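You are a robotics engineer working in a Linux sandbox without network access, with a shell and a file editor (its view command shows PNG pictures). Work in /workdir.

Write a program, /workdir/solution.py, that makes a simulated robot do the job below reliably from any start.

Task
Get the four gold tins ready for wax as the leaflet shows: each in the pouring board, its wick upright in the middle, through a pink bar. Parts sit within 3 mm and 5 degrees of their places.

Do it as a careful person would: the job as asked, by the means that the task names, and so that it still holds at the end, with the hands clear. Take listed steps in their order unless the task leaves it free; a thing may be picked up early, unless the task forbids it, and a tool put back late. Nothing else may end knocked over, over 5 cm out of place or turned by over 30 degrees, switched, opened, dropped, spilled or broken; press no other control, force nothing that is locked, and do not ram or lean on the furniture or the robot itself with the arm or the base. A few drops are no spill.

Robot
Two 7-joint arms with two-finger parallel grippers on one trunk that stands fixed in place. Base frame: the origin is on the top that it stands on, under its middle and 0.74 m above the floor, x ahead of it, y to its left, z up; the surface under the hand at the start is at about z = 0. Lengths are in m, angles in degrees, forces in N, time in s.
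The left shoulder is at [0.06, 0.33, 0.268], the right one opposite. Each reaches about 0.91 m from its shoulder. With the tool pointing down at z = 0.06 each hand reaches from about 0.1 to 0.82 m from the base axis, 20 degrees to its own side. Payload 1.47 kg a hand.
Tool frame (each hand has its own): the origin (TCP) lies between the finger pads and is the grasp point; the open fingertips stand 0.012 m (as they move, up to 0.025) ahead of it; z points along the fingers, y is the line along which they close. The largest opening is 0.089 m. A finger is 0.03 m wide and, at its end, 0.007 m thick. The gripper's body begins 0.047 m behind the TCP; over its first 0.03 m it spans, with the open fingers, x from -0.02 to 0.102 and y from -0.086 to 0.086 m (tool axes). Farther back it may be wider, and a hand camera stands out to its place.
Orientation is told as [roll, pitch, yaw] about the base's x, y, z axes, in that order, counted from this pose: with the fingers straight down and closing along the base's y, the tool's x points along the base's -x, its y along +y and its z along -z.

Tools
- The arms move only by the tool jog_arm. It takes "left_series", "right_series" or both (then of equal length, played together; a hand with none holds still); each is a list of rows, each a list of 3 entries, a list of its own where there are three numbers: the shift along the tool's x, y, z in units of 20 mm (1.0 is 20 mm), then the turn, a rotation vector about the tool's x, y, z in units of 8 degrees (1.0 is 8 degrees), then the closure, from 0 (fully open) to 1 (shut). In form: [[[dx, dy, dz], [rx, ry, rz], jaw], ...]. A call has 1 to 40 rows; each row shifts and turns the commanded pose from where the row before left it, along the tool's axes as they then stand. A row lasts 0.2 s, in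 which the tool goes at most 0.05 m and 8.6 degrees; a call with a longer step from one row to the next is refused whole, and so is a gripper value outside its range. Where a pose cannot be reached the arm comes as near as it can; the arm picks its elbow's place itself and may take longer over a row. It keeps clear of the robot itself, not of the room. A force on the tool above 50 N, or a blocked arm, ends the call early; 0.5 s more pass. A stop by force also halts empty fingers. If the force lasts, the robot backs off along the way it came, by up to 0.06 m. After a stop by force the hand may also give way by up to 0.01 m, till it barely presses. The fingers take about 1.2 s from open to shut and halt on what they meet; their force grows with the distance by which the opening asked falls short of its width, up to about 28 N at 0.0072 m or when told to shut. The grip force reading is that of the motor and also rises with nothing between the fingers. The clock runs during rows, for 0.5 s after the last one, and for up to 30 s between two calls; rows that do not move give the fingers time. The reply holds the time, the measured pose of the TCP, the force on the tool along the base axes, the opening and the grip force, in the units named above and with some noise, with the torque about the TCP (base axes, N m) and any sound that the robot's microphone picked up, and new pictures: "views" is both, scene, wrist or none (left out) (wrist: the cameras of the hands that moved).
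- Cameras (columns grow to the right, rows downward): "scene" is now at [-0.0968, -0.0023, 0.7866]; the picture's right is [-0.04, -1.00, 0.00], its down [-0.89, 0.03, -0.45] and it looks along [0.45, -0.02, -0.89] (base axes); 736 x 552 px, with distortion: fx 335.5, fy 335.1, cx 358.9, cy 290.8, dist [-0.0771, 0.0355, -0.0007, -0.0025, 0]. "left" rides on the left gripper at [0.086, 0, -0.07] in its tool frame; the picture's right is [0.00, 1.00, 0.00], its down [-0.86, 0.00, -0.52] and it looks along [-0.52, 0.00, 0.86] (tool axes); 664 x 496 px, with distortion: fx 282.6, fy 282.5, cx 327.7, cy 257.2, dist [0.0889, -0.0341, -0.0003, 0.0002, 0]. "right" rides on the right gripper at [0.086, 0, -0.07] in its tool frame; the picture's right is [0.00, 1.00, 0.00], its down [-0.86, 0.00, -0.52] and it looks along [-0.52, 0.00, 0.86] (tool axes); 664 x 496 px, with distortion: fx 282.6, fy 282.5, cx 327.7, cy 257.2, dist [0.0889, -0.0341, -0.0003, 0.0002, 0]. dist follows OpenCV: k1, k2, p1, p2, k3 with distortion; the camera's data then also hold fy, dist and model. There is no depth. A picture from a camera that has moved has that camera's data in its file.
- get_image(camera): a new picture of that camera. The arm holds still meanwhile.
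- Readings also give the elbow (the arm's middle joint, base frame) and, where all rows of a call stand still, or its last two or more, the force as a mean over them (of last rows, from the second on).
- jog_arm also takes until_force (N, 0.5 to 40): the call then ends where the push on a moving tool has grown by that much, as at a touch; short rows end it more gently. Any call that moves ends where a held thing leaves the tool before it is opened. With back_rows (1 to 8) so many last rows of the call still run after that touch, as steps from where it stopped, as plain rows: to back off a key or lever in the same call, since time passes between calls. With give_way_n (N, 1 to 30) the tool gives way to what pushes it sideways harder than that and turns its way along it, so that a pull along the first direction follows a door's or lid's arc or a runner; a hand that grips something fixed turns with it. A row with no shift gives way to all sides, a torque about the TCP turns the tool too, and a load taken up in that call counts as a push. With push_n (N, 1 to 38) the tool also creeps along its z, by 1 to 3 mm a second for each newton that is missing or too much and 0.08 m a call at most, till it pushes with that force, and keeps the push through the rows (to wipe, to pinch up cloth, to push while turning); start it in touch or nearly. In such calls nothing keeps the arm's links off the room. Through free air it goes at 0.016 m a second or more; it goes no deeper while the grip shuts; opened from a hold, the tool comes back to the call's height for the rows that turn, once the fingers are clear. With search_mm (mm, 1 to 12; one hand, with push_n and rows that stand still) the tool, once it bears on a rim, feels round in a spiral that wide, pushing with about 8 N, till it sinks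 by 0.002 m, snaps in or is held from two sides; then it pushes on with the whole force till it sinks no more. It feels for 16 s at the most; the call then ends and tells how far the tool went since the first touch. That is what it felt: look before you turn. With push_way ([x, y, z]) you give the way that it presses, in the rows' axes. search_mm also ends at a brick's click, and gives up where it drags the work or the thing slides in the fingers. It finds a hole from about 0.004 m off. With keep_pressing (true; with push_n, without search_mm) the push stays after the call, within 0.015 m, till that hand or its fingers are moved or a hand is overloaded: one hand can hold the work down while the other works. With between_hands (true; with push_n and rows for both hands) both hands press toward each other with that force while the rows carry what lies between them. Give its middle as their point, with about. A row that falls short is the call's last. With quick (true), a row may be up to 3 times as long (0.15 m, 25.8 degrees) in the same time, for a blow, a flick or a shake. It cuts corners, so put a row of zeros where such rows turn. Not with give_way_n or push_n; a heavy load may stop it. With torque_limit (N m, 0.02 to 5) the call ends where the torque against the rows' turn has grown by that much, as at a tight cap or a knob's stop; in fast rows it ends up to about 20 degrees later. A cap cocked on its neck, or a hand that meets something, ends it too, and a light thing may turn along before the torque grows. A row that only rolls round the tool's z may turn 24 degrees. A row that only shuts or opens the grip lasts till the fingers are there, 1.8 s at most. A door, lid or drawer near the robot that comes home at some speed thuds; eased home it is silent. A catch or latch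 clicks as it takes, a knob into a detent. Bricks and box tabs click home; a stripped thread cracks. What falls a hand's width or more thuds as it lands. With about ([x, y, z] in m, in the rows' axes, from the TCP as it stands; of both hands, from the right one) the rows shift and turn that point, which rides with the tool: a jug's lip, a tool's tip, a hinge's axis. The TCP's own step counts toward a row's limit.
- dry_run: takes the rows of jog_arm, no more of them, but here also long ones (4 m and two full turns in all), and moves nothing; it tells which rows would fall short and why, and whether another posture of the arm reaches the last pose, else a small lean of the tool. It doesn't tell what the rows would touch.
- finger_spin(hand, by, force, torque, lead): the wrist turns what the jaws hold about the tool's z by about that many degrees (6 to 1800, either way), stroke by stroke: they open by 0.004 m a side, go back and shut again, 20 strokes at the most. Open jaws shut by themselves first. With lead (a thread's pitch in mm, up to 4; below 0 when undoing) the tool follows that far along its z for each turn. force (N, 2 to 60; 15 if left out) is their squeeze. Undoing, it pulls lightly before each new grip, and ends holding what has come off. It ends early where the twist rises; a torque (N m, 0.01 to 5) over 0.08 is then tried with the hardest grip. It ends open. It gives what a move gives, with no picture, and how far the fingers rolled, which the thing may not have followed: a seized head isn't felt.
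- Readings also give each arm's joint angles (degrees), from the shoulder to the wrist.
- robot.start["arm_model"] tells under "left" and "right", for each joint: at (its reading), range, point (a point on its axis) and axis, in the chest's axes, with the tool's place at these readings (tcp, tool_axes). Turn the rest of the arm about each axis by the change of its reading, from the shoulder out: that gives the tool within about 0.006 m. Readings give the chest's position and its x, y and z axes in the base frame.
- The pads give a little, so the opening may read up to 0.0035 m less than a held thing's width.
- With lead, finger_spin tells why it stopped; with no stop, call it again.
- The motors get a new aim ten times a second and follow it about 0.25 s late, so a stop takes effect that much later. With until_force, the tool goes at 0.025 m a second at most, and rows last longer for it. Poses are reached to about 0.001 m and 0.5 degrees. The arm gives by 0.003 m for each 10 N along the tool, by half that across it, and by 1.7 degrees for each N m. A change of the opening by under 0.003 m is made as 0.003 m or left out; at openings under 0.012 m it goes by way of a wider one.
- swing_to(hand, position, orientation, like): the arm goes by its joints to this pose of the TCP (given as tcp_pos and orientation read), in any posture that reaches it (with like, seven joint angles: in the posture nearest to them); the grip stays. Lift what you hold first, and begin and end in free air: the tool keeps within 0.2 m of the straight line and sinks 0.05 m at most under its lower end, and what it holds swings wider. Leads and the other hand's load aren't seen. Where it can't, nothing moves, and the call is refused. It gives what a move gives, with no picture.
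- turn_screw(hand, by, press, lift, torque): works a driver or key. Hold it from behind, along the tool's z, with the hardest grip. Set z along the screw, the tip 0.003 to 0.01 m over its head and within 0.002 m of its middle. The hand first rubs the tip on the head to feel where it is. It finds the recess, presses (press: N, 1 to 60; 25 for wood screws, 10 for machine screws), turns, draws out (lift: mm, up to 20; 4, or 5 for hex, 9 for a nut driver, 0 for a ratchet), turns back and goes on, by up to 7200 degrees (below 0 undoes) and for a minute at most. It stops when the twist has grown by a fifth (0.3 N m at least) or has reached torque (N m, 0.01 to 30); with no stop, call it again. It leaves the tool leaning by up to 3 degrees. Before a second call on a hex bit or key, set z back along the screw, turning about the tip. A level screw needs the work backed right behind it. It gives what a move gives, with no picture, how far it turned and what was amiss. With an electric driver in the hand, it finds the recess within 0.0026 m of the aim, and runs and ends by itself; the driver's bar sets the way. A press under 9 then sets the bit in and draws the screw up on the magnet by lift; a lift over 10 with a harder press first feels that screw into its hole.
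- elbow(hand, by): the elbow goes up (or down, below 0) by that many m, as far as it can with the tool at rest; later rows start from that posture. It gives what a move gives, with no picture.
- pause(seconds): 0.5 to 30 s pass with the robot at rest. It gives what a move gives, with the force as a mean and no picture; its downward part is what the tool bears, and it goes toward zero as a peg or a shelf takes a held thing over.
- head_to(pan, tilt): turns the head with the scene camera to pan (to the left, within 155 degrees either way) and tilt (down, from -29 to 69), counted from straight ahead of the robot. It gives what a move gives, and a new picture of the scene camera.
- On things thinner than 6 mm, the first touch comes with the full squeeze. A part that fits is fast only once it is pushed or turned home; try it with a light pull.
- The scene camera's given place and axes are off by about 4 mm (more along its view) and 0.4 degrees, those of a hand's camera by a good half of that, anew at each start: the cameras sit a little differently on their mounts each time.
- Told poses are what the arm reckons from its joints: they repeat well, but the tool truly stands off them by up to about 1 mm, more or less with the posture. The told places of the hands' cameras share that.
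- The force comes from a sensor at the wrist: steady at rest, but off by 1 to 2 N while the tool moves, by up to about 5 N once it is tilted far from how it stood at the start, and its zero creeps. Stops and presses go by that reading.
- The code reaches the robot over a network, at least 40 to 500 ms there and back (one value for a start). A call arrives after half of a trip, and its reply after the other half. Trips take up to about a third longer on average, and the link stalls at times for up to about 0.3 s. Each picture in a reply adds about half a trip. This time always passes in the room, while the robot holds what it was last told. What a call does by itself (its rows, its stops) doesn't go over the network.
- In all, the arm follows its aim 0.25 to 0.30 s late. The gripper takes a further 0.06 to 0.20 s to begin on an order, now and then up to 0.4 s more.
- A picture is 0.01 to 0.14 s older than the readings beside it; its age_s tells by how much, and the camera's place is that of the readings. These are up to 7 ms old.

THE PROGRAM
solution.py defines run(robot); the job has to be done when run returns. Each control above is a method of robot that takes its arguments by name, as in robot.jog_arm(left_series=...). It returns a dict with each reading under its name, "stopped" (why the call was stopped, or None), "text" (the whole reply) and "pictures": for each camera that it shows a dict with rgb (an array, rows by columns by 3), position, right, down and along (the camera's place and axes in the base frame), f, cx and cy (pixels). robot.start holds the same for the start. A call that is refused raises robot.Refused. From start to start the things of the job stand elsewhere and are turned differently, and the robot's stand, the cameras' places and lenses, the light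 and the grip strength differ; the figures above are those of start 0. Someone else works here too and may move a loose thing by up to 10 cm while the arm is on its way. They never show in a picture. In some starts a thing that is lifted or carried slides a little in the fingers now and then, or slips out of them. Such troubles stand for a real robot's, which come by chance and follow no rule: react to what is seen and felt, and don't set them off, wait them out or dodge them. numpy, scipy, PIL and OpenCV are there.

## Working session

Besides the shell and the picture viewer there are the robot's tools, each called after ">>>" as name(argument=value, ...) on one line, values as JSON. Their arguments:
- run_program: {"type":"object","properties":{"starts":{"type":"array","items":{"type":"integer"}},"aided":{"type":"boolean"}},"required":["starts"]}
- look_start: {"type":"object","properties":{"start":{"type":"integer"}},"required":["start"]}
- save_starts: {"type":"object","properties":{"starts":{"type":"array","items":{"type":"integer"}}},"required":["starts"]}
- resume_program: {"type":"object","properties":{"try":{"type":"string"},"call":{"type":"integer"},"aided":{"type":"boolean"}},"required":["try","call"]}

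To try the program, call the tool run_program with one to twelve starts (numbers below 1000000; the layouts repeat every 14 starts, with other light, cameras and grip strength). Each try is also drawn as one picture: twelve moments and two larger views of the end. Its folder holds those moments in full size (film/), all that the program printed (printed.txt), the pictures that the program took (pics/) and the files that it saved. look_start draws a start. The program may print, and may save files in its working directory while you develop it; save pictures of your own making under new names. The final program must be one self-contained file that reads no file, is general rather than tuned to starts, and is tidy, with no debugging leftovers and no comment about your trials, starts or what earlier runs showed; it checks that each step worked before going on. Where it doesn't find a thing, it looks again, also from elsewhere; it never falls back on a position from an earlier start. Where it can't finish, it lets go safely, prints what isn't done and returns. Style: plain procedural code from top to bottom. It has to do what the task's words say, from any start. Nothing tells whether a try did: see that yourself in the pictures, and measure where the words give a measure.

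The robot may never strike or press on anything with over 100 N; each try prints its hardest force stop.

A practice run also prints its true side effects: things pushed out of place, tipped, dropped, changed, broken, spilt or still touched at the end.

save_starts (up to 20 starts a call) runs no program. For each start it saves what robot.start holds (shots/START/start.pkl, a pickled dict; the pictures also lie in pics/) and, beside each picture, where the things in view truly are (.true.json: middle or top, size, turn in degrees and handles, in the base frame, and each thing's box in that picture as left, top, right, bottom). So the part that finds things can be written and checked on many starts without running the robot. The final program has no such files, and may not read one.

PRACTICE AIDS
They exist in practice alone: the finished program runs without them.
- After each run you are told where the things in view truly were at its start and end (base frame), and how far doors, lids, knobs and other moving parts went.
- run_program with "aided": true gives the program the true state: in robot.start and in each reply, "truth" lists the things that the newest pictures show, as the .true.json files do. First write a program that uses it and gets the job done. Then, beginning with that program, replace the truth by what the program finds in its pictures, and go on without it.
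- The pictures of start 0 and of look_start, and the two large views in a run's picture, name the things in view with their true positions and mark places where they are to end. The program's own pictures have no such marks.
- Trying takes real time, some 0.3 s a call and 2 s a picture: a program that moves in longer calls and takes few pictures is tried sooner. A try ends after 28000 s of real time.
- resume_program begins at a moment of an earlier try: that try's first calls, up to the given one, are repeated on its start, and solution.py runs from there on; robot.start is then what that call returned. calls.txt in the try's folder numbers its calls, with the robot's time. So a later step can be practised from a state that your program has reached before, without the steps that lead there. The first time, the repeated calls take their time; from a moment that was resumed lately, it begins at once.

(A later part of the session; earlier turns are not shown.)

```bash
cd /workdir/dev; cat p3_plan.py
```

```text
# ---------------------------------------------------------------- planning grips and ways

HOVER, OVER = 0.05, 0.058
LEANS = (0, 10, -10, 20, -20, 30, -30, 38, -38, 45, -45, 52, -52, 60, -60)


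def hand_shape(narrow, wide, spacing=0.05):
    """The boxes round the hand, points on its fingers, and points on all the rest of it."""
    boxes = hand_boxes(narrow, wide)
    fills = [lattice(*(np.linspace(low, high, int((high - low) / spacing) + 2) for low, high in box.T)) for box in boxes]
    return boxes, np.vstack(mirrored(fills[:1], 1)), np.vstack(mirrored(fills[1:], 1))


def obstacles(spot, but=None, reach=0.25):
    """Points on the board's edge and on the known things round this spot."""
    cloud = np.vstack([place(state["slabs"]["board"], BOARD_EDGE)]
                      + [place(thing["pose"], CLOUD[thing["kind"]]) for thing in state["things"] if thing is not but])
    return cloud[np.linalg.norm(cloud[:, :2] - spot[:2], axis=1) < reach]


def cloud_gap(pose, boxes, cloud):
    """The least distance, up to 0.05, between the hand at this pose and a cloud of points."""
    local = (cloud - pose[:3, 3]) @ pose[:3, :3]
    local[:, 1] = np.abs(local[:, 1])
    local = local[(local[:, 1] < 0.11) & (local[:, 2] < 0.06)]
    outside = np.maximum(np.maximum(boxes[:, None, 0] - local, local - boxes[:, None, 1]), 0)
    return float(np.sqrt((outside ** 2).sum(-1).min(initial=0.05 ** 2)))


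def pose_cost(hand, pose, shape, cloud):
    """How awkward this tool pose is; infinite where the arm can't take it or the hand would touch something."""
    tilt = tilt_of(-pose[:3, 2])
    if tilt > 62:
        return np.inf
    reach, twist = wrist_reach(hand, pose), tool_angles(hand, pose)[2]
    if not (0.12 < reach < 0.67 and 18 < twist < 342):
        return np.inf
    fingers, body = place(pose, shape[1]), place(pose, shape[2])
    points = np.vstack([fingers, body])
    room, own, low = room_gap(points).min(), body_gap(points).min(), (body[:, 2] - ground(body, 0.012)).min()
    if room < 0.008 or own < 0 or low < 0.004 or (fingers[:, 2] - ground(fingers, 0.002)).min() < 0.0009:
        return np.inf
    gap = cloud_gap(pose, shape[0], cloud)
    if gap < 0.0001:
        return np.inf
    return (2 * np.hypot(1, tilt / 10) - 2 + 12 * max(0, 1 - gap / 0.008) ** 2 + max(0, 1 - gap / 0.03)
            + 4 * max(0, 1 - room / 0.04) ** 2 + 8 * max(0, 1 - own / 0.04) ** 2 + 2 * max(0, 1 - low / 0.02)
            + (max(0, 0.185 - reach, reach - 0.62) / 0.018) ** 2 + (max(0, abs(twist - 180) - 125) / 25) ** 2)


def bar_pinches():
    """A bar is pinched by its ends, across its boss, by one of its arms or, where room is short, from corner to corner."""
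    middle, body = UP * HEIGHT["bar"] / 2, np.linspace(FOOT_HEIGHT, HEIGHT["bar"], 10)
    end = lattice([0], np.linspace(-BAR_SIDE, BAR_SIDE, 5), np.linspace(0.001, HEIGHT["bar"] - 0.001, 5))
    lengthwise, crosswise = ring(1, 0, 4)[::2], ring(1, 0, 4)[1::2]
    found = [(axis, 2 * BAR_HALF, wide, middle, 0.004, aside, end, cost + 500 * abs(aside))
             for axis in lengthwise for aside in (0, 0.011, -0.011) for wide, cost in ((OPEN, 0), (0.080, 4))]
    found += [(axis, 2 * BOSS_RADIUS, 0.032, middle, 0.0, 0, lattice([0], [0], body), 2) for axis in crosswise]
    for x in (-0.044, -0.036, -0.026, 0.026, 0.036, 0.044):
        arm = middle + lattice(np.sign(x) * np.linspace(0.024, BAR_HALF, 5), *[np.linspace(-0.005, 0.005, 3)] * 2)
        found += [(axis, 2 * BAR_SIDE, 0.021, middle + [x, 0, 0], 0.004, 0, arm, 9) for axis in (*crosswise, UP, -UP)]
    skews = [turn(np.radians(skew) * about) for skew in (-22, -12, 12, 22) for about in np.eye(3)[1:]]
    return found + [(skew @ axis, 2 * BAR_HALF, 0.080, middle, 0.004, 0, end, 20) for axis in lengthwise for skew in skews]


def pinches(kind, pose):
    """Ways to pinch a part: closing axis, width, opening, aim point, reach past and beside it, where the pads bear, cost."""
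    if kind == "bar":
        return bar_pinches()
    standing = abs(pose[2, 2]) > 0.5
    axes = ring(1, 0, 24) if abs(pose[2, 2]) > 0.94 else unit(np.cross([UP, -UP], pose[2, :3]))
    if kind == "tin":
        width, openings, past, span = 2 * TIN_RADIUS, (0.078, 0.066), 0.014, 0.009
        heights = [0.021 if not standing else 0.033 if pose[2, 2] > 0 else 0.009]
    else:
        width, openings, past, span = 2 * STEM_RADIUS, (0.022, 0.013) + (0.008,) * (not standing), 0.011, 0.008
        heights = [0.062] if standing else [0.019, 0.030, 0.041, 0.052, 0.063, 0.072, 0.081]
    found = [(axis, width, wide, UP * z, past, 0, lattice([0], [0], min(z, 0.065) + np.linspace(-span, span, 12)), 3 * rank)
             for axis in axes for z in heights for rank, wide in enumerate(openings)]
    if kind == "wick" and not standing:
        found += [(axis, TAB_THICKNESS, 0.010, UP * 0, -0.004, aside, ring(0.009, 0, 24), 4 + 300 * abs(aside))
                  for axis in (UP, -UP) for aside in (0, 0.008, -0.008)]
    return found


def sunk_by(tool, width, wide):
    """How far the tool has to rise for its fingertips to stay just clear of the ground."""
    corners = place(tool, lattice([-0.015, 0.015], np.array([-wide - 0.018, -width, width, wide + 0.018]) / 2, [fingertip(width)]))
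    return max(0, (ground(corners, 0.002) + 0.0014 - corners[:, 2]).max())


def grips(kind, pose, leans):
    """Tool poses round a part that lies at this pose. Near the ground, leaning fingers take it with their low corner."""
    found = []
    for axis, width, wide, point, past, beside, bearing, cost in pinches(kind, pose):
        closing, tip = pose[:3, :3] @ axis, fingertip(width)
        for lean in leans * int(abs(closing[2]) < 0.5):
            along = turn(closing * np.radians(lean)) @ unit(closing * closing[2] - UP)
            across = np.cross(closing, along)
            middle = frame(place(pose, point) + along * (past - tip) + across * beside, np.c_[across, closing, along])
            for aside in (0.011, 0.0) if lean and not beside and sunk_by(middle, width, wide) > 0.002 else (0.0,):
                tool = shifted(middle, np.r_[aside * across[2] * unit(across[:2]), 0])
                tool[2, 3] += sunk_by(tool, width, wide)
                pads = place(np.linalg.inv(tool) @ pose, bearing)
                share = np.mean((np.abs(pads[:, 0]) < 0.015) & (pads[:, 2] < tip))
                if share >= 0.28:
                    found.append({"tool": tool, "width": width, "wide": wide, "axis": axis, "lean": lean,
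                                  "cost": cost + 4 * (1 - share), "held": np.linalg.inv(tool) @ pose})
    return found


def usable_grips(hand, kind, pose, cloud, leans=LEANS):
    """The grips that this hand can take, the best first."""
    found, shapes = grips(kind, pose, leans), {}
    for grip in found:
        size = grip["width"], grip["wide"]
        shapes[size] = shapes.get(size) or hand_shape(*size)
        grip["cost"] += pose_cost(hand, grip["tool"], shapes[size], cloud)
    return sorted((grip for grip in found if np.isfinite(grip["cost"])), key=lambda grip: grip["cost"])


def seat(kind, station):
    """Where a part belongs. A tin has some play in its pocket, so its wick and its bar go between the middles of the two."""
    pose = state["slabs"]["board"] @ frame([*POCKETS[station], SEATED_Z[kind]], spin(90))
    tin = seated_at("tin", station)
    if kind != "tin" and tin is not None:
        pose[:2, 3] = (pose[:2, 3] + place(tin["pose"], UP * HEIGHT["tin"])[:2]) / 2
    return pose


def seated_at(kind, station):
    return next((thing for thing in state["things"] if thing["kind"] == kind and thing["station"] == station), None)


def seat_goals(kind, station):
    return [seat(kind, station) @ frame(axes=spin(yaw)) for yaw in range(0, 360, 180 if kind == "bar" else 15)]


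def free_spot(hand, part):
    """A level place with room round it, near this part, to stand it on."""
    side = np.sign(SHOULDER[hand][1])
    spots = lattice(np.arange(0.24, 0.37, 0.02), side * np.arange(-0.05, 0.56, 0.02), [0.0])
    under = ground(spots[:, None] + np.vstack([ring(0.05, 0, 12), ring(0.0, 0, 1)]))
    spots[:, 2] = under[:, -1]
    room = np.minimum(cdist(spots[:, :2], obstacles(spots[0], part, np.inf)[:, :2]).min(1), room_gap(spots))
    cost = (np.linalg.norm(spots - part["pose"][:3, 3], axis=1) + 6 * np.maximum(0, 0.13 - room) + 2 * np.abs(spots[:, 0] - 0.31)
            + (np.ptp(under, axis=1) > 0) + (spots[:, 2] > 0.01) + 0.1 * (spots[:, 2] == 0)
            + sum(0.15 * (np.linalg.norm(spots - tool[:3, 3], axis=1) < 0.05) for tool in state["tried"]))
    return spots[cost.argmin()]


def rest_goals(hand, kind, grip, spot, cloud):
    """Poses in which to set a part down for a better grip, each with a cost: upright, else on its side, else upside down.

    Let go with a slight lean, it settles by itself."""
    back = -grip["held"][2, :3]
    side = np.eye(3)[1] if kind == "bar" else np.cross(grip["axis"], UP) if abs(grip["axis"][2]) < 0.5 else back
    ups = [up for up in (UP, side, -side, -UP)[:4 if kind == "bar" else 3] if up @ back > 0.25 and abs(up @ grip["axis"]) < 0.5]
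    goals = []
    for up, lean in [(up, lean) for up in ups[:2] for lean in (0, 15)]:
        upset = turn(-lean_to(turn(unit(np.cross(up, back)) * np.radians(lean)) @ up))
        for yaw in range(0, 360, 20):
            axes = spin(yaw - heading(upset[:, 2]) * (up[2] < 0.5)) @ upset
            goal, lying = resting(kind, axes, spot), abs(up[2]) < 0.5
            if lying and yaw not in state["regrips"]:
                after = usable_grips(hand, kind, resting(kind, spin(yaw + 90) @ turn([np.pi / 2, 0, 0]), spot), cloud, (45, -45))
                state["regrips"][yaw] = min((other["cost"] for other in after if other["held"][2, 2] < -0.6), default=np.inf)
            fall = sunk_by(goal @ np.linalg.inv(grip["held"]), grip["width"], release_opening(grip))
            cost = 40 * (1 - up[2]) + lean / 3 + fall / 0.001 + (state["regrips"][yaw] if lying else 0)
            goals += [(shifted(goal, UP * fall), cost)] * int(fall < 0.012)
    return goals


def release_opening(grip):
    return min(OPEN, grip["width"] + 0.011)


def best_goal(hand, grip, goals, cloud):
    """Of these goals and their costs, the one to which the part, held like this, is brought with the least trouble."""
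    shape, back = hand_shape(grip["width"], release_opening(grip)), np.linalg.inv(grip["held"])
    twist = tool_angles(hand, grip["tool"])[2]
    costs = [extra + pose_cost(hand, goal @ back, shape, cloud) + abs(tool_angles(hand, goal @ back)[2] - twist) / 200
             for goal, extra in goals]
    return (min(costs), goals[int(np.argmin(costs))][0]) if goals else (np.inf, None)


def plans(hand, part, station):
    """Grips on this part with where each brings it, the best first: to its seat, or with no station to a free spot."""
    kind, pose = part["kind"], part["pose"]
    picks = usable_grips(hand, kind, pose, obstacles(pose[:3, 3], part))
    for grip in picks:
        repeats = sum(distance(grip["tool"], tool) < 0.012 and angle_between(grip["tool"], tool) < 25 for tool in state["tried"])
        grip["cost"] += angle_between(grip["tool"], state["aim"][hand]) / 120 + 8 * repeats
    picks.sort(key=lambda grip: grip["cost"])
    picks = [grip for lean in LEANS for grip in [grip for grip in picks if grip["lean"] == lean][:3]]
    spot = free_spot(hand, part) if station is None else seat(kind, station)[:3, 3]
    cloud, state["regrips"] = obstacles(spot, part), {}
    for grip in picks:
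        goals = rest_goals(hand, kind, grip, spot, cloud) if station is None else [(goal, 0) for goal in seat_goals(kind, station)]
        cost, goal = best_goal(hand, grip, goals, cloud)
        grip.update({"cost": grip["cost"] + cost, "put cost": cost, "goal": goal, "station": station, "hand": hand, "kind": kind})
    return sorted((grip for grip in picks if np.isfinite(grip["cost"])), key=lambda grip: grip["cost"])


def way(hand, start, goal, grip=None, but=None):
    """Poses from start to goal: up, across and down, over what stands between and off the leaflet and the robot."""
    width = OPEN if grip is None else grip["width"]
    points = np.vstack(hand_shape(width, width, 0.025)[1:])
    if grip is not None:
        points = np.vstack([points, place(grip["held"], CLOUD[grip["kind"]])])
    across = [start] + route(hand, start, goal)
    heights = []
    for index, pose in enumerate(across):
        pose = across[index] = shifted(pose, UP * max(0, TRAVEL_Z - pose[2, 3]) * (grip is None))
        for _ in range(50 if 0 < index < len(across) - 1 else 0):
            if room_gap(place(pose, points)).min() < 0.02:
                pose[0, 3] -= 0.004
            elif wrist_reach(hand, pose) < 0.17 or body_gap(place(pose, points)).min() < 0.02:
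                pose[:2, 3] += 0.004 * unit(pose[:2, 3] - SHOULDER[hand][:2])
            else:
                break
        placed, cloud = place(pose, points), obstacles(pose[:3, 3], but)
        tops = np.where(cdist(placed[:, :2], cloud[:, :2]) < 0.02, cloud[:, 2], 0).max(1, initial=0)
        needed = pose[2, 3] + (np.maximum(tops, ground(placed, 0.02)) + 0.018 - placed[:, 2]).max()
        heights.append(max(needed, pose[2, 3]) if grip is None or index in (0, len(across) - 1) else needed)
    heights = maximum_filter1d(heights, 3)
    heights = np.minimum(np.maximum.accumulate(heights), np.maximum.accumulate(heights[::-1])[::-1])
    poses = [start]
    for pose in [shifted(pose, UP * (height - pose[2, 3])) for pose, height in zip(across, heights)] + [goal]:
        if not np.allclose(poses[-1], pose, atol=1e-4):
            poses += line(poses[-1], pose, 0.04 if grip is None else 0.02)
    return poses[1:] or [goal]


def travel(hand, goal, grip=None):
    return follow(hand, way(hand, state["aim"][hand], goal, grip))


def view_poses(hand, spot, yaw, reach, slant):
    """Tool poses, the best first, from which the camera sees this spot from so far off and at about this yaw and slant."""
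    shape, cloud, found = hand_shape(OPEN, OPEN), obstacles(spot), []
    for turned in (0, 20, -20, 40, -40, 65, -65, 90, -90):
        for more in (0, -8, 10, 20):
            angle = np.radians(slant + more)
            tool = tool_at(0, 0, 0, yaw + turned, spin(yaw + turned) @ [0, -max(0, angle - np.radians(28)), 0])
            camera = spot + reach * spin(yaw + turned) @ [-np.sin(angle), 0, np.cos(angle)]
            tool[:3, 3] = camera - place(tool, CAMERA_MOUNT[:3, 3])
            tool[2, 3] = max(tool[2, 3], 0.13)
            found.append((pose_cost(hand, tool, shape, cloud) + abs(turned) / 15 + abs(more) / 4, tool))
    return [tool for cost, tool in sorted(found, key=lambda pair: pair[0]) if np.isfinite(cost)]
```

```bash
cd /workdir/dev; cat p4_task.py; cat wrap.py faults.py lib.py; cat /tmp/ed.py /tmp/v.py /tmp/acc.py
```

```text
# ---------------------------------------------------------------- looking round

PARK = {"left": tool_at(0.25, 0.70, 0.30, 150), "right": tool_at(0.25, -0.70, 0.30, 60)}
SIDES = {"left": (90, 200, 280), "right": (270, 160, 80)}
PARTS = 12
MATS = {"left": "tin mat", "right": "wick mat"}


def park(hand):
    """Take a hand out of the way, and bring its arm back to its first posture there if the wrist has turned over."""
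    if travel(hand, PARK[hand]) or wrist_over(hand):
        angles = Rotation.from_matrix(PARK[hand][:3, :3] @ DOWN).as_euler("xyz", degrees=True)
        state["reply"] = state["robot"].swing_to(hand=hand, position=PARK[hand][:3, 3].tolist(), orientation=angles.tolist(),
                                                 like=state["posture"][hand])
        state["aim"][hand] = measured(hand)


def wrist_over(hand):
    return abs(state["reply"][hand + "_joint angles"][4]) > 105


def use(hand):
    """Work with this hand from now on, with the other one out of the way."""
    state["hand"] = hand
    for other in HANDS:
        if wrist_over(other) or (other != hand and distance(state["aim"][other], PARK[other]) > 0.03):
            park(other)


def watch(spot, yaw, reach=0.23, slant=18, grip=None):
    """A picture of this spot by the working hand's camera, or None where it can't get to see it."""
    hand = state["hand"]
    for tool in view_poses(hand, spot, yaw, reach, slant)[:8]:
        poses = way(hand, state["aim"][hand], tool, grip)
        if reachable(hand, poses):
            state["jaw"][hand] *= grip is not None
            follow(hand, poses)
            if grip is None and opening(hand) < OPEN - 0.001:
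                set_jaw(hand, OPEN)
            return look(hand)
    return None


def hand_yaw():
    return sum(tool_angles(state["hand"], state["aim"][state["hand"]])[1:])


def move_board(pose):
    """Take the board to be at this pose, with all that is seated in it."""
    change = pose @ np.linalg.inv(state["slabs"]["board"])
    for thing in state["things"]:
        if thing["station"] is not None:
            thing["pose"] = change @ thing["pose"]
    state["slabs"]["board"] = pose


def track_board(view):
    """Correct the board's pose by its edges, its pockets and its tins. False if it isn't about where it was."""
    board = state["slabs"]["board"]
    tins = [seated_at("tin", station) for station in range(4)]
    rims = [rim if tin is None else place(np.linalg.inv(board) @ tin["pose"], MOUTH) for rim, tin in zip(POCKET_RIMS, tins)]
    level = frame(board[:3, 3] * [1, 1, 0], spin(heading(board[:3, 0])))
    found = fit([masked(view, bodies_of(state["things"], ["bar"]), 1)], [("dark", rims), ("warm", SOLIDS["board"])],
                level, level[:3, 3], [0.005, 0.005, 0.001, 0.2, 0.2, 2], COARSE)
    good = found["matches"][0] > 0.45 and found["strain"] < 4
    if good:
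        move_board(found["pose"])
    return good


def find_board(grip=None):
    """Look for the board from high up, round where it was. False if it isn't found."""
    for yaw in SIDES[state["hand"]]:
        before = state["slabs"]["board"]
        view = watch(before[:3, 3], yaw, 0.36, 15, grip)
        pose = None if view is None else find_slab(view, "board")
        if pose is not None:
            move_board(pose @ frame(axes=spin(90 * round((heading(before[:3, 0]) - heading(pose[:3, 0])) / 90))))
            if track_board(view):
                return True
            move_board(before)
    return False


def things_of(kind):
    return [thing for thing in state["things"] if thing["kind"] == kind]


def forget(part):
    state["things"] = [thing for thing in state["things"] if thing is not part]
    state["lost at"] = part["pose"][:3, 3]


def refit(views, part, rolls=(), **options):
    """A new fit of a known part, rolled about its length by one of these angles if that fits clearly better."""
    kind, pose = part["kind"], part["pose"]
    views = [masked(view, bodies_of(state["things"], [kind], part), 2) for view in views]
    fits = [fit_part(views, kind, nudged(pose, middle_of(kind, pose), np.r_[0, 0, 0, roll * pose[:3, 0]]), **options)
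            for roll in (0, *rolls)]
    best = max(fits, key=lambda found: found["match"])
    return best if best["match"] > fits[0]["match"] + 0.12 else fits[0]


def take_stock(views, spot):
    """Strike the loose things off the list that have gone from round this spot, and add those that are new."""
    for thing in list(state["things"]):
        if thing["station"] is None and np.linalg.norm(thing["pose"][:3, 3] - spot) < 0.15:
            found = refit(views, thing)
            if found["seen"] > 0.7 and found["match"] < 0.3:
                forget(thing)
    for kind in ("tin", "bar", "wick"):
        tries = [(find_level, chosen) for chosen in [views] + list(combinations(views, 2)) * (len(views) > 2)] + [(find_slanted, views)] * 2
        for find, chosen in [(find_wicks, views)] if kind == "wick" else tries:
            missing = 4 - len(things_of(kind))
            for part in find(chosen, kind, state["things"])[:missing] if missing else []:
                stations = [station for station in ready_stations(kind) if in_place(kind, part["pose"], station)]
                state["things"].append({"kind": kind, "pose": part["pose"], "station": next(iter(stations), None)})


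def look_over(spot, reach):
    """Look at a spot from three sides and take stock of what is there."""
    use("left" if spot[1] > 0.1 else "right" if spot[1] < -0.2 else state["hand"])
    hand = state["hand"]
    views = [view for view in (watch(spot, yaw, reach, 22) for yaw in SIDES[hand]) if view is not None]
    for view in views:
        mat = None if MATS[hand] in state["slabs"] else find_slab(view, MATS[hand], np.sign(SHOULDER[hand][1]))
        if mat is not None:
            state["slabs"][MATS[hand]] = mat
    if len(views) > 1:
        take_stock(views, spot)


def search(near):
    """Look for the parts that are missing: round this spot first, then all over the table."""
    areas = lattice([0.22, 0.38], np.arange(-0.5, 0.51, 0.2), [0.0])
    for spot in [near * [1, 1, 0]] + sorted(areas, key=lambda area: np.linalg.norm(area - near)):
        if len(state["things"]) < PARTS:
            look_over(spot, 0.27)


def survey():
    """Find the leaflet, the board and the parts. False if there is no board to work on."""
    for hand in HANDS:
        start = state["aim"][hand]
        back = frame([min(start[0, 3], 0.32), start[1, 3], 0.30], start[:3, :3])
        follow(hand, line(start, back) + route(hand, back, PARK[hand]))
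        state["posture"][hand] = list(state["reply"][hand + "_joint angles"])
    view = look("scene")
    for pan, tilt in ((0, 55), (-15, 62), (15, 62), (0, 68)):
        state["leaflet"] = find_leaflet(view)
        board = None if state["leaflet"] is None else find_slab(view, "board")
        if board is not None:
            break
        view = view_of("scene", state["robot"].head_to(pan=pan, tilt=tilt)["pictures"]["scene"])
    else:
        return False
    state["slabs"]["board"] = board
    for hand in HANDS[::-1]:
        use(hand)
        for yaw in SIDES[hand]:
            view = watch(state["slabs"]["board"][:3, 3], yaw)
            if view is not None and calibrate(hand, view):
                break
        if (view is None or not track_board(view)) and not find_board():
            return False
        if distance(state["slabs"]["board"], board) < 0.018:
            state["leaflet"] = shifted(state["leaflet"], (state["slabs"]["board"] - board)[:3, 3] * [1, 1, 0])
            board = state["slabs"]["board"]
        look_over(np.array([0.31, SHOULDER[hand][1], 0.0]), 0.32)
    state["lost at"] = np.array([0.31, SHOULDER["left" if len(things_of("tin")) < 4 else "right"][1], 0.0])
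    return True


# ---------------------------------------------------------------- checking

def in_place(kind, pose, station):
    off = np.linalg.inv(seat(kind, station)) @ pose
    aside = np.linalg.norm(place(off, UP * HEIGHT[kind] * (kind == "tin"))[:2])
    twist = abs(wrapped(heading(off[:3, 0]), 180)) * (kind == "bar")
    return aside < (0.0027 if kind == "tin" else 0.0022) and abs(off[2, 3]) < 0.003 and tilt_of(off[:3, 2]) < 4 and twist < 3.5


def threaded(view, station):
    """Whether the end of a wick stands up out of the bar at this station."""
    pose = seat("wick", station)
    return fit([view], [("streak", [STEM_END])], pose, pose[:3, 3], [0.001, 0.001, 0.001, 0, 0, 0], (3, 2, 2))["match"] > 0.5


def seems_right(views, part, station):
    """A new fit of a part that should be at this station, and whether it is there as it should be."""
    found = refit(views, part, play=[0.005, 0.005, 0.003, 2.5, 2.5, 6])
    found["bare"] = part["kind"] == "bar" and not any(threaded(view, station) for view in views)
    return found, found["good"] and in_place(part["kind"], found["pose"], station) and not found["bare"]


def inspect(part, station):
    """Look whether a part is in its seat, from a second side if it doesn't seem so. What isn't seen is struck off."""
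    views, yaw = [], hand_yaw()
    part["station"], found = None, {"good": False, "bare": False}
    for turned in (0, 90 if (yaw - tool_angles(state["hand"], state["aim"][state["hand"]])[1]) < 180 else -90):
        view = watch(seat(part["kind"], station)[:3, 3], yaw + turned, *((0.18, 26) if part["kind"] == "bar" else (0.21, 18)))
        if view is not None and (track_board(view) or find_board()):
            views.append(view)
            found, right = seems_right(views, part, station)
            if right:
                part["station"] = station
                break
    if found["bare"] and seated_at("wick", station) is not None:
        forget(seated_at("wick", station))
    if found["good"]:
        part["pose"] = found["pose"]
    else:
        forget(part)


def review():
    """Look once more at the topmost part at each station, and closely at what doesn't seem right."""
    view = watch(state["slabs"]["board"][:3, 3] + UP * 0.03, hand_yaw(), 0.24, 15)
    if view is None or not track_board(view):
        find_board()
    for station in range(4):
        for part in [part for part in (seated_at(kind, station) for kind in KINDS) if part is not None][-1:]:
            if view is None or not seems_right([view], part, station)[1]:
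                inspect(part, station)


# ---------------------------------------------------------------- taking and putting

CLOSE_PLAY = [0.008, 0.008, 0.002, 2, 2, 12]
SLACK = {"tin": 0.007, "wick": 0.007, "bar": 0.004}


def holding(grip):
    return abs(opening(grip["hand"]) - grip["width"]) < min(0.0045, 0.7 * grip["width"])


def put_pose(grip):
    return grip["goal"] @ np.linalg.inv(grip["held"])


def over_pose(grip):
    return shifted(put_pose(grip), UP * (0.02 if grip["station"] is None else OVER))


def workable(hand, part, station, limit=np.inf):
    """The best plan for this part that the arm can carry out, or None."""
    for grip in [grip for grip in plans(hand, part, station) if grip["put cost"] < limit][:6]:
        use(hand)
        hover, over = shifted(grip["tool"], UP * HOVER), over_pose(grip)
        if reachable(hand, way(hand, state["aim"][hand], hover) + [grip["tool"]],
                     way(hand, grip["tool"], over, grip, part) + [put_pose(grip)]):
            return grip
    return None


def take(part, grip):
    """Go to a part, look at it again and pinch it. Returns the grip that holds it, or None."""
    hand = grip["hand"]
    for _ in range(4):
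        state["jaw"][hand] = 1 - grip["wide"] / OPEN
        hover = shifted(grip["tool"], UP * HOVER)
        if travel(hand, hover):
            return None
        found = refit([look(hand)], part, (90, 180, 270) * (part["kind"] == "bar"), play=CLOSE_PLAY)
        if not found["good"]:
            forget(part)
            return None
        part["pose"] = found["pose"]
        grip = workable(hand, part, grip["station"])
        if grip is None:
            return None
        if distance(hover, shifted(grip["tool"], UP * HOVER)) < 0.015 and angle_between(hover, grip["tool"]) < 20:
            break
    else:
        return None
    state["jaw"][hand] = 1 - grip["wide"] / OPEN
    hover = shifted(grip["tool"], UP * HOVER)
    slide(hand, hover)
    slide(hand, grip["tool"], 0.005, until_force=5)
    found = refit([unmasked(look(hand))], part, reaches=FINE, play=CLOSE_PLAY)
    stayed = np.linalg.norm(middle_of(part["kind"], found["pose"]) - middle_of(part["kind"], part["pose"])) < 0.004
    if found["good"] and stayed and distance(measured(hand), grip["tool"]) < 0.004:
        grip["held"] = np.linalg.inv(state["aim"][hand]) @ part["pose"]
        set_jaw(hand, max(0, grip["width"] - 0.008))
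        if holding(grip):
            forget(part)
            return grip
        set_jaw(hand, grip["wide"])
    slide(hand, hover)
    return None


def check_hold(view, grip):
    """See how the part sits in the fingers now. Returns the view with the part hidden."""
    tool, kind = view["tool"], grip["kind"]
    pose = tool @ grip["held"]
    found = fit([unmasked(view)], shapes_of(kind, pose, [view]), pose, place(tool, UP * (fingertip(grip["width"]) - 0.011)),
                [0.002, 0.0007, 0.003, 1, 4, 3], COARSE, tool[:3, :3])
    if found["match"] > 0.4:
        pose, grip["held"] = found["pose"], np.linalg.inv(tool) @ found["pose"]
    return masked(view, [(pose, SOLIDS[kind])], 3)


def aim_again(grip):
    """Look at the part in the hand and at the board, and correct the goal. False if the board is gone."""
    view = check_hold(look(grip["hand"]), grip)
    if grip["station"] is None:
        return True
    if not (track_board(view) or find_board(grip)):
        return False
    goals = [(goal, angle_between(goal, grip["goal"]) / 10) for goal in seat_goals(grip["kind"], grip["station"])]
    grip["goal"] = best_goal(grip["hand"], grip, goals, obstacles(goals[0][0][:3, 3]))[1]
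    return True


def bring(grip):
    """Carry the part over its goal and lower it till it rests there. False if it didn't get there."""
    hand, misses = grip["hand"], 0
    for _ in range(7):
        stopped = travel(hand, over_pose(grip), grip)
        if not holding(grip) or "left the tool" in (stopped or "") or not aim_again(grip):
            return False
        if distance(state["aim"][hand], over_pose(grip)) > 0.008 or angle_between(state["aim"][hand], over_pose(grip)) > 8:
            continue
        slide(hand, over_pose(grip))
        stopped = slide(hand, shifted(put_pose(grip), -UP * 0.003), 0.005, until_force=3)
        misses += 1
        if not holding(grip) or "left the tool" in (stopped or ""):
            return False
        if measured(hand)[2, 3] - put_pose(grip)[2, 3] < SLACK[grip["kind"]] or misses == 3:
            return True
        slide(hand, over_pose(grip))
    return False


def let_go(grip, arrived):
    """Open the fingers, with the part set down first if it still hangs in them, and rise clear of it."""
< truncated lines 340-388 >
..., station)[:3, 3] for station in empty_stations(part["kind"])}
    away = {station: np.linalg.norm((spot - part["pose"][:3, 3]) * [0.3, 1, 0]) for station, spot in spots.items()}
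    free = [station for station, spot in spots.items() if not (np.linalg.norm((cloud - spot)[:, :2], axis=1) < 0.03).any()]
    return sorted(free, key=lambda station: away[station] if on_board(part) else -away[station] - 0.5 * spots[station][0])


def next_move(kind):
    """A part to move and a plan for it: what lies loose on the board comes first, then the nearest part of this kind."""
    board = state["slabs"]["board"]
    parts = [thing for thing in state["things"] if thing["station"] is None and (thing["kind"] == kind or on_board(thing))]
    parts.sort(key=lambda part: -1 - middle_of(part["kind"], part["pose"])[2] if on_board(part) else distance(part["pose"], board))
    for part in parts:
        y = part["pose"][1, 3]
        hands = ("left", "right") if y > 0.1 or (y > -0.2 and part["kind"] == "tin") else ("right", "left")
        stations = open_stations(part) if part["kind"] == kind else []
        for hand in hands[:1 if abs(y) > 0.25 else 2]:
            for station, limit in [(station, 14) for station in stations] + [(None, np.inf)]:
                grip = workable(hand, part, station, limit)
                if grip is not None:
                    return part, grip
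    return None


def work():
    """Put in the tins, then the wicks, then the bars. The board is looked over after each step and each mishap."""
    reviewed, counted, setbacks = KINDS[0], PARTS, 0
    for _ in range(90):
        kind = next((kind for kind in KINDS if empty_stations(kind)), None)
        if len(state["things"]) < counted:
            near = state["lost at"]
            review()
            search(near)
            counted = len(state["things"])
        elif kind != reviewed:
            review()
            reviewed = kind
        elif kind is None or setbacks > 2:
            return
        else:
            move = next_move(kind)
            if move is not None:
                move_part(*move)
                continue
            for thing in [thing for thing in things_of(kind) if thing["station"] is None]:
                forget(thing)
            counted, setbacks = PARTS, setbacks + 1


def run(robot):
    state.update(robot=robot, reply=robot.start, slabs={}, things=[], leaflet=None, grip=None, hand="right", posture={}, tried=[],
                 jaw={hand: 0.0 for hand in HANDS}, mount={hand: CAMERA_MOUNT for hand in HANDS})
    state["aim"] = {hand: measured(hand) for hand in HANDS}
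    try:
        if survey():
            work()
        else:
            print("The leaflet or the pouring board was not found.")
    except robot.Refused as refusal:
        print("The robot refused a move:", refusal)
        if state["grip"] is not None:
            let_go(state["grip"], False)
    if state["leaflet"] is not None:
        use(None)
    for kind in KINDS:
        if empty_stations(kind):
            print(f"Not done: {len(empty_stations(kind))} of the 4 {kind}s are not in place.")


# ======================= DEV WRAPPER
import pickle as _pk, time as _tm, copy as _cp, traceback as _tb
_N={'gold tin':'tin','waxed wick':'wick','wick bar':'bar','pouring board':'board'}
_D={'n':0,'truth':None,'log':open('log.txt','w'),'elbow':9}
def _say(*a,out=False):
    s='%4.0f '%state['reply']['clock']+' '.join(str(x) for x in a); _D['log'].write(s+'\n'); _D['log'].flush()
    if out: _D['out']=_D.get('out',0)+1
    if out and (_D['out']<22 or 'END' in s): print(s.replace('; the commanded pose is now the measured one','')[:170])
def _mm(v): return np.round(np.asarray(v)*1000,1).tolist()
def _err(kind,pose):
    c=[t for t in (_D['truth'] or []) if _N.get(t['name'])==kind]
    m=middle_of(kind,pose) if kind!='board' else place(pose,[0,0,0.011])
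    s='at %s tilt %.1f'%(_mm(m),tilt_of(pose[:3,2]))
    if not c: return s
    t=min(c,key=lambda t:np.linalg.norm(m-t['centre']))
    return s+' err %s truetilt %s'%(_mm(m-t['centre']),t['tilt'])+(' dyaw %.1f'%wrapped(heading(pose[:3,0])-t['yaw'],90) if kind in('bar','board') else '')
def look(camera):
    assert _D['n']<220,'too long'
    r=state['robot'].get_image(camera=camera); _D['n']+=1; _D['truth']=r.get('truth')
    tag=_tb.extract_stack()[-2].name; tag=_tb.extract_stack()[-3].name if tag=='watch' else tag
    st={k:v for k,v in state.items() if k not in('robot','reply')}
    _pk.dump(dict(pic=r['pictures'][camera],cam=camera,truth=r.get('truth'),state=st,read={k:v for k,v in state['reply'].items() if k not in ('pictures','truth')}),open('%03d_%s_%s.pkl'%(_D['n'],camera,tag),'wb'))
    _say('  pic',_D['n'],camera,tag)
    return view_of(camera,r['pictures'][camera])
def _wrap(name,after):
    f=globals()[name]
    def g(*a,**k):
        t=_tm.process_time(); r=f(*a,**k); _D['dt']=_tm.process_time()-t; after(r,*a,**k); return r
    globals()[name]=g
def _follow(r,hand,poses,**k):
    z=state['reply'][hand+'_elbow'][2]; _D['elbow']=min(_D['elbow'],z)
    if r: _say('  stop',hand,r[:110],_mm((measured(hand)-poses[-1])[:3,3]),state['reply'][hand+'_wrist_force'],out='changed' not in r and 'until' not in r)
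    snd=state['reply'].get('sound') or [l for l in state['reply']['text'].split('\n') if 'thud' in l]
    if snd: _say('  sound',snd)
_wrap('follow',_follow)
_wrap('reachable',lambda r,*a:r or _say('  unreachable'))
_wrap('calibrate',lambda r,h,v:_say('calibrate',h,r,out=not r))
_wrap('track_board',lambda r,v:_say('  board',r,_err('board',state['slabs']['board']),out=not r))
_wrap('refit',lambda r,vs,p,*a,**k:_say('  refit',p['kind'],r['good'],np.round(r['matches'],2),'seen %.2f strain %.1f'%(r['seen'],r['strain']),_err(p['kind'],r['pose'])))
def _found(r,*a):
    for p in r: _say('  found',p['kind'],np.round(p['matches'],2),'score %.2f seen %.2f'%(p.get('worth',0),p['seen']),_err(p['kind'],p['pose']))
_wrap('find_level',_found); _wrap('find_slanted',_found); _wrap('find_wicks',_found)
_wrap('look_over',lambda r,s,*a:_say('look_over',_mm(s),len(state['things']),list(state['slabs'])))
_se=search
def search(near):
    n,p=len(state['things']),_D['n']; _se(near); t=state['things'][-1]
    _say('SEARCH',n,'->',len(state['things']),'pics',p+1,_D['n'],t['kind'],t['station'],_err(t['kind'],t['pose']),out=True)
_wrap('park',lambda r,h:_say('park',h,state['reply'][h+'_joint angles']))
_wrap('threaded',lambda r,v,s:_say('  threaded',s,r))
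def _plan(g,hand,part,station,*a):
    _say('plan',hand,part['kind'],_mm(part['pose'][:3,3]),'->',station,g and 'cost %.1f put %.1f w %.3f/%.3f tilt %.0f/%.0f twist %.0f/%.0f'%(g['cost'],g['put cost'],g['width'],g['wide'],tilt_of(-g['tool'][:3,2]),tilt_of(-put_pose(g)[:3,2]),tool_angles(hand,g['tool'])[2],tool_angles(hand,put_pose(g))[2]),'cpu %.1f'%_D['dt'])
_mp=move_part
def move_part(part,g):
    odd=g['station'] is None or g['cost']>16
    _say('MOVE',g['hand'],g['kind'],_mm(middle_of(g['kind'],part['pose'])),'tilt %.0f ->'%tilt_of(part['pose'][:3,2]),g['station'],'cost %.0f w %.0f lean %.0f/%.0f'%(g['cost'],g['width']*1000,tilt_of(-g['tool'][:3,2]),tilt_of(-put_pose(g)[:3,2])),out=odd); _mp(part,g)
_wrap('workable',_plan)
_wrap('take',lambda r,p,g:_say('take',p['kind'],r is not None,opening(g['hand']),'pic',_D['n'],out=r is None))
_ch=check_hold
def check_hold(view,grip):
    h=grip['held']; r=_ch(view,grip); k=grip['kind']
    _say('  hold moved',_mm(middle_of(k,grip['held'])-middle_of(k,h)),np.round(np.degrees(turn_of(grip['held'][:3,:3]@h[:3,:3].T)),1),_err(k,view['tool']@grip['held'])); return r
_wrap('bring',lambda r,g:_say('bring',g['kind'],r,_mm((measured(g['hand'])-put_pose(g))[:3,3]),opening(g['hand']),out=not r and not _D.pop('injected',0)))
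def _inpl(r,kind,pose,station):
    off=np.linalg.inv(seat(kind,station))@pose
    _say('  in_place',kind,station,r,_mm(off[:3,3]),'tilt %.1f twist %.1f'%(tilt_of(off[:3,2]),wrapped(heading(off[:3,0]),180)))
_wrap('inspect',lambda r,p,s:_say('inspect',p['kind'],s,p['station'] is not None,'known' if any(t is p for t in state['things']) else 'lost',_err(p['kind'],p['pose']),'pic',_D['n'],out=p['station'] is None))
_wrap('in_place',_inpl)
_run=run
def run(robot):
    try: _run(robot)
    except Exception: print(_tb.format_exc()[-1500:])
    _say('END pics',_D['n'],'min elbow',_D['elbow'],'cpu %.0f'%_tm.process_time(),out=True)
    T=(robot.get_image(camera='scene').get('truth') or []); tb=[t for t in T if t['name']=='pouring board']
    if tb and 'board' in state['slabs']:
        P=place(frame(tb[0]['centre'],spin(heading(state['slabs']['board'][:3,0]))),np.c_[POCKETS,np.zeros(4)])
        _say('END off',[(k,[round(1000*min([np.linalg.norm(np.subtract(t['centre'],[*p[:2],SEATED_Z[k]+HEIGHT[k]/2])) for t in T if _N.get(t['name'])==k]+[.999]),1) for p in P.tolist()]) for k in KINDS].__repr__().replace('np.float64',''),out=True)


# ======================= DEV: injected slips
_tr=travel
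def travel(hand,goal,grip=None):
    if 'rng' not in _D: _D['rng']=np.random.default_rng(int(abs(state['slabs']['board'][0,3])*1e7)); _D['faults']={k:0 for k in KINDS}
    if grip is None or grip.get('tested'): return _tr(hand,goal,grip)
    grip['tested']=True; k=grip['kind']; rng=_D['rng']
    if _D['faults'][k]>=FAULTS[k][1] or rng.random()>FAULTS[k][0]: return _tr(hand,goal,grip)
    _D['faults'][k]+=1; _D['injected']=1
    poses=way(hand,state['aim'][hand],goal,grip); n=max(1,int(round(len(poses)*rng.uniform(*FAULTS[k][2]))))
    r=follow(hand,poses[:n])
    if r: return r
    jaw=state['jaw'][hand]
    _say('INJECT',k,_mm((measured(hand)@grip['held'])[:3,3]),out=True)
    state['jaw'][hand]=max(0,1-(grip['width']+0.012)/OPEN)
    follow(hand,poses[n:n+3] or [state['aim'][hand]]); follow(hand,[state['aim'][hand]]*2)
    state['jaw'][hand]=jaw; follow(hand,[state['aim'][hand]])
    return 'left the tool'
import pickle,glob,sys,time,json
for _f in ('p1_motion','p0_parts','p2_vision','p2b_find','p3_plan','p4_task'): exec(compile(open('/workdir/dev/%s.py'%_f).read(),_f,'exec'))
np.set_printoptions(precision=2,suppress=True,linewidth=200)
NAMES={'gold tin':'tin','waxed wick':'wick','wick bar':'bar','pouring board':'board'}
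state['mount']={c:CAMERA_MOUNT for c in HANDS}
def load(f):
    d=pickle.load(open(f,'rb')); state.update(d.get('state',{})); state['reply']=d['read']; v=view_of(d['cam'],d['pic']); v['truth']=d['truth']; v['file']=f; v['read']=d['read']
    v['pic']=d['pic']
    return v
def pic(run,n): return load(glob.glob('/workdir/runs/%s/%03d_*.pkl'%(run,n))[0])
def truths(v,kind): return [t for t in v['truth'] if NAMES.get(t['name'])==kind]
def tpose(t):
    R=spin(t['yaw'])
    if t['tilt']>60: R=R@turn([np.radians(t['tilt']),0,0])
    return frame(np.array(t['centre'])-R@[0,0,t['size'][2]/2],R)
def overlay(v,items,zoom=3,box=None,reach=2,gamma=0.7):
    """items: (pose,shapes)"""
    E=[]
    for pose,shapes in items:
        for feature,solids in shapes:
            e=find_edges(v,pose,solids,feature,reach); E.append((project(v,place(pose,e[:,:3])),e))
    if box is None: allp=np.vstack([p for p,_ in E]); box=np.r_[allp.min(0)-12,allp.max(0)+12]
    x0,y0,x1,y1=np.clip(np.array(box).astype(int),0,[v['rgb'].shape[1],v['rgb'].shape[0]]*2)
    if x1<=x0 or y1<=y0: return np.zeros((20,20,3),np.uint8)
    im=(255*(v['rgb'][y0:y1,x0:x1]/255)**gamma).astype(np.uint8)
    im=cv2.resize(im,None,fx=zoom,fy=zoom,interpolation=cv2.INTER_CUBIC)
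    z=lambda p:tuple(((p-[x0,y0]+0.5)*zoom-0.5).round().astype(int).tolist())
    for p,e in E:
        for a,r in zip(p,e):
            cv2.circle(im,z(a),1,(0,255,255) if r[8] else (0,0,255),-1)
            if r[7]>0.3: cv2.circle(im,z(r[5:7]),1,(255,0,0),-1)
    return im
def sheet(ims,f='/tmp/a.png',W=1900,cell=None):
    if cell: ims=[cv2.resize(i,None,fx=cell/max(i.shape[:2]),fy=cell/max(i.shape[:2]),interpolation=cv2.INTER_AREA) for i in ims]
    rows=[[]];x=0
    for i in ims:
        if x+i.shape[1]>W and rows[-1]: rows.append([]);x=0
        rows[-1].append(i);x+=i.shape[1]+4
    H=sum(max(i.shape[0] for i in r)+4 for r in rows); out=np.zeros((H,max(sum(i.shape[1]+4 for i in r) for r in rows),3),np.uint8); y=0
    for r in rows:
        x=0
        for i in r: out[y:y+i.shape[0],x:x+i.shape[1]]=i[::-1,::-1]; x+=i.shape[1]+4
        y+=max(i.shape[0] for i in r)+4
    cv2.imwrite(f,out[:,:,::-1])
def crop(v,kind,pose,size=230,pad=12,draw=True):
    p=project(v,place(pose,np.vstack(SOLIDS[kind]))); c=(p.min(0)+p.max(0))/2; h=max(np.ptp(p,axis=0).max()/2+pad,20)
    return overlay(v,[(pose,shapes_of(kind,pose,[v]))]*draw,zoom=size/(2*h),box=np.r_[c-h,c+h],gamma=.8)
import os; os.chdir('/workdir/dev')
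def sub(f,a,b):
    s=open(f).read(); assert s.count(a)==1,(f,a,s.count(a)); open(f,'w').write(s.replace(a,b))
def between(f,a,b,new):
    s=open(f).read(); i=s.index(a); j=s.index(b,i) if b else len(s); open(f,'w').write(s[:i]+new+s[j:])
exec(open('/workdir/dev/lib.py').read())
run=sys.argv[1]; ims=[]
for n in map(int,sys.argv[2:]):
    v=pic(run,n); im=v['pic']['rgb'].copy(); ims.append(im)
sheet(ims,W=2000)
exec(open('/workdir/dev/lib.py').read())
np.set_printoptions(precision=1)
R={k:[] for k in KINDS}
for run in sorted(sum([glob.glob('/workdir/runs/%s_*'%p) for p in sys.argv[1:]],[])):
    fs=sorted(glob.glob(run+'/*.pkl')); D=[pickle.load(open(f,'rb')) for f in fs]
    for i,(f,d) in enumerate(zip(fs,D)):
        if 'aim_again' not in f or i+1>=len(fs) or 'inspect' not in fs[i+1]: continue
        g=d['state']['grip']; k=g['kind']; st=g['station']; e=D[i+1]
        tb=[t for t in e['truth'] if t['name']=='pouring board'][0]
        yaw=heading(e['state']['slabs']['board'][:3,0]); 
        # board yaw: mean of own estimates while the board stands still
        ys=[heading(x['state']['slabs']['board'][:3,0]) for x in D[2:] if any(t['name']=='pouring board' and t['centre']==tb['centre'] and t['yaw']==tb['yaw'] for t in x['truth'])]
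        yaw=np.median(ys); pocket=place(frame(tb['centre'],spin(yaw)),np.r_[POCKETS[st],0])
        near=lambda kind:np.array(min([t['centre'] for t in e['truth'] if NAMES.get(t['name'])==kind],key=lambda c:np.linalg.norm((c-pocket)[:2])))
        p,t=near(k),near('tin'); tool=g['goal']@np.linalg.inv(g['held']); A=spin(heading(tool[:3,0]))
        goal=e['state']['things'][-1]['pose']
        R[k].append(np.r_[(p-pocket)[:2],(p-t)[:2],((p-pocket)@A)[:2],((p-t)@A)[:2],(p-goal[:3,3])[:2],((p-goal[:3,3])@A)[:2],(goal[:3,3]-pocket)[:2],tilt_of(-tool[:3,2])/1000,g['width']]*1000)
        if np.linalg.norm((p-pocket)[:2])>.0024: print(run[14:],f[-23:-14],k,st,R[k][-1])
print('         p-pocket   p-tin  | tool: p-pocket  p-tin | p-goal  tool p-goal | goal-pocket')
for k in KINDS:
    a=np.array(R[k]); print(k,len(a),'mean',a.mean(0)); print('         sd',a.std(0)); print('   dist pocket',np.percentile(np.hypot(a[:,0],a[:,1]),[50,90,100]),'tin',np.percentile(np.hypot(a[:,2],a[:,3]),[50,90,100]))
pickle.dump(R,open('/tmp/acc.pkl','wb'))
```

```bash
cd /workdir/dev; sed -n 335,395p p4_task.py; ls /workdir/runs | tail -20; ls /workdir/runs/016_start42 | head -40
```

```text
    return False


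def let_go(grip, arrived):
    """Open the fingers, with the part set down first if it still hangs in them, and rise clear of it."""
    hand = grip["hand"]
    if not arrived:
        state["reply"] = state["robot"].pause(seconds=1.0)
    if not arrived and holding(grip):
        lowest = place(state["aim"][hand] @ grip["held"], CLOUD[grip["kind"]])[:, 2].min()
        slide(hand, shifted(state["aim"][hand], -UP * (lowest + 0.003)), 0.005, until_force=3)
    set_jaw(hand, release_opening(grip))
    slide(hand, shifted(state["aim"][hand], UP * OVER))


def move_part(part, grip):
    """Take a part to its goal and see whether it stays there."""
    tool, grip = grip["tool"], take(part, grip)
    if grip is None or grip["station"] is None:
        state["tried"].append(tool)
    if grip is None:
        return
    state["grip"] = grip
    arrived = bring(grip)
    state["lost at"] = (measured(grip["hand"]) @ grip["held"])[:3, 3]
    let_go(grip, arrived)
    state["grip"] = None
    if arrived and grip["station"] is not None:
        part["pose"] = grip["goal"]
        state["things"].append(part)
        inspect(part, grip["station"])


# ---------------------------------------------------------------- the job

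def empty_stations(kind):
    return [station for station in range(4) if seated_at(kind, station) is None]


def ready_stations(kind):
    """The stations that lack only this part to go on."""
    below = KINDS[:KINDS.index(kind)]
    return [station for station in empty_stations(kind) if all(seated_at(other, station) for other in below)]


def on_board(part):
    return ground(place(part["pose"], CLOUD[part["kind"]])).max() > SEATED_Z["tin"]


def open_stations(part):
    """The empty seats for this part that no loose thing lies in the way of, those beyond the others first."""
    loose = [thing for thing in state["things"] if thing["station"] is None and thing is not part]
    cloud = np.vstack([np.zeros((0, 3))] + [place(thing["pose"], CLOUD[thing["kind"]]) for thing in loose])
    spots = {station: seat(part["kind"], station)[:3, 3] for station in empty_stations(part["kind"])}
    away = {station: np.linalg.norm((spot - part["pose"][:3, 3]) * [0.3, 1, 0]) for station, spot in spots.items()}
    free = [station for station, spot in spots.items() if not (np.linalg.norm((cloud - spot)[:, :2], axis=1) < 0.03).any()]
    return sorted(free, key=lambda station: away[station] if on_board(part) else -away[station] - 0.5 * spots[station][0])


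def next_move(kind):
    """A part to move and a plan for it: what lies loose on the board comes first, then the nearest part of this kind."""
012_start26
013_start26
014_start28
014_start29
014_start30
014_start31
014_start35
014_start36
014_start40
015_start32
015_start33
015_start34
015_start37
015_start38
015_start39
015_start41
016_start42
016_start43
016_start44
016_start45
001_scene_survey.pkl
002_right_survey.pkl
003_right_<genexpr>.pkl
004_right_<genexpr>.pkl
005_right_<genexpr>.pkl
006_left_survey.pkl
007_left_<genexpr>.pkl
008_left_<genexpr>.pkl
009_left_<genexpr>.pkl
010_left_take.pkl
011_left_review.pkl
012_left_<genexpr>.pkl
013_left_<genexpr>.pkl
014_left_<genexpr>.pkl
015_left_take.pkl
016_left_take.pkl
017_left_review.pkl
018_left_<genexpr>.pkl
019_left_<genexpr>.pkl
020_left_<genexpr>.pkl
021_left_take.pkl
022_left_review.pkl
023_left_<genexpr>.pkl
024_left_<genexpr>.pkl
025_left_<genexpr>.pkl
026_left_take.pkl
027_left_review.pkl
028_left_<genexpr>.pkl
029_left_<genexpr>.pkl
030_left_<genexpr>.pkl
031_left_take.pkl
032_left_take.pkl
033_left_aim_again.pkl
034_left_review.pkl
035_left_<genexpr>.pkl
036_left_<genexpr>.pkl
037_left_<genexpr>.pkl
038_left_take.pkl
039_left_take.pkl
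040_left_aim_again.pkl
```

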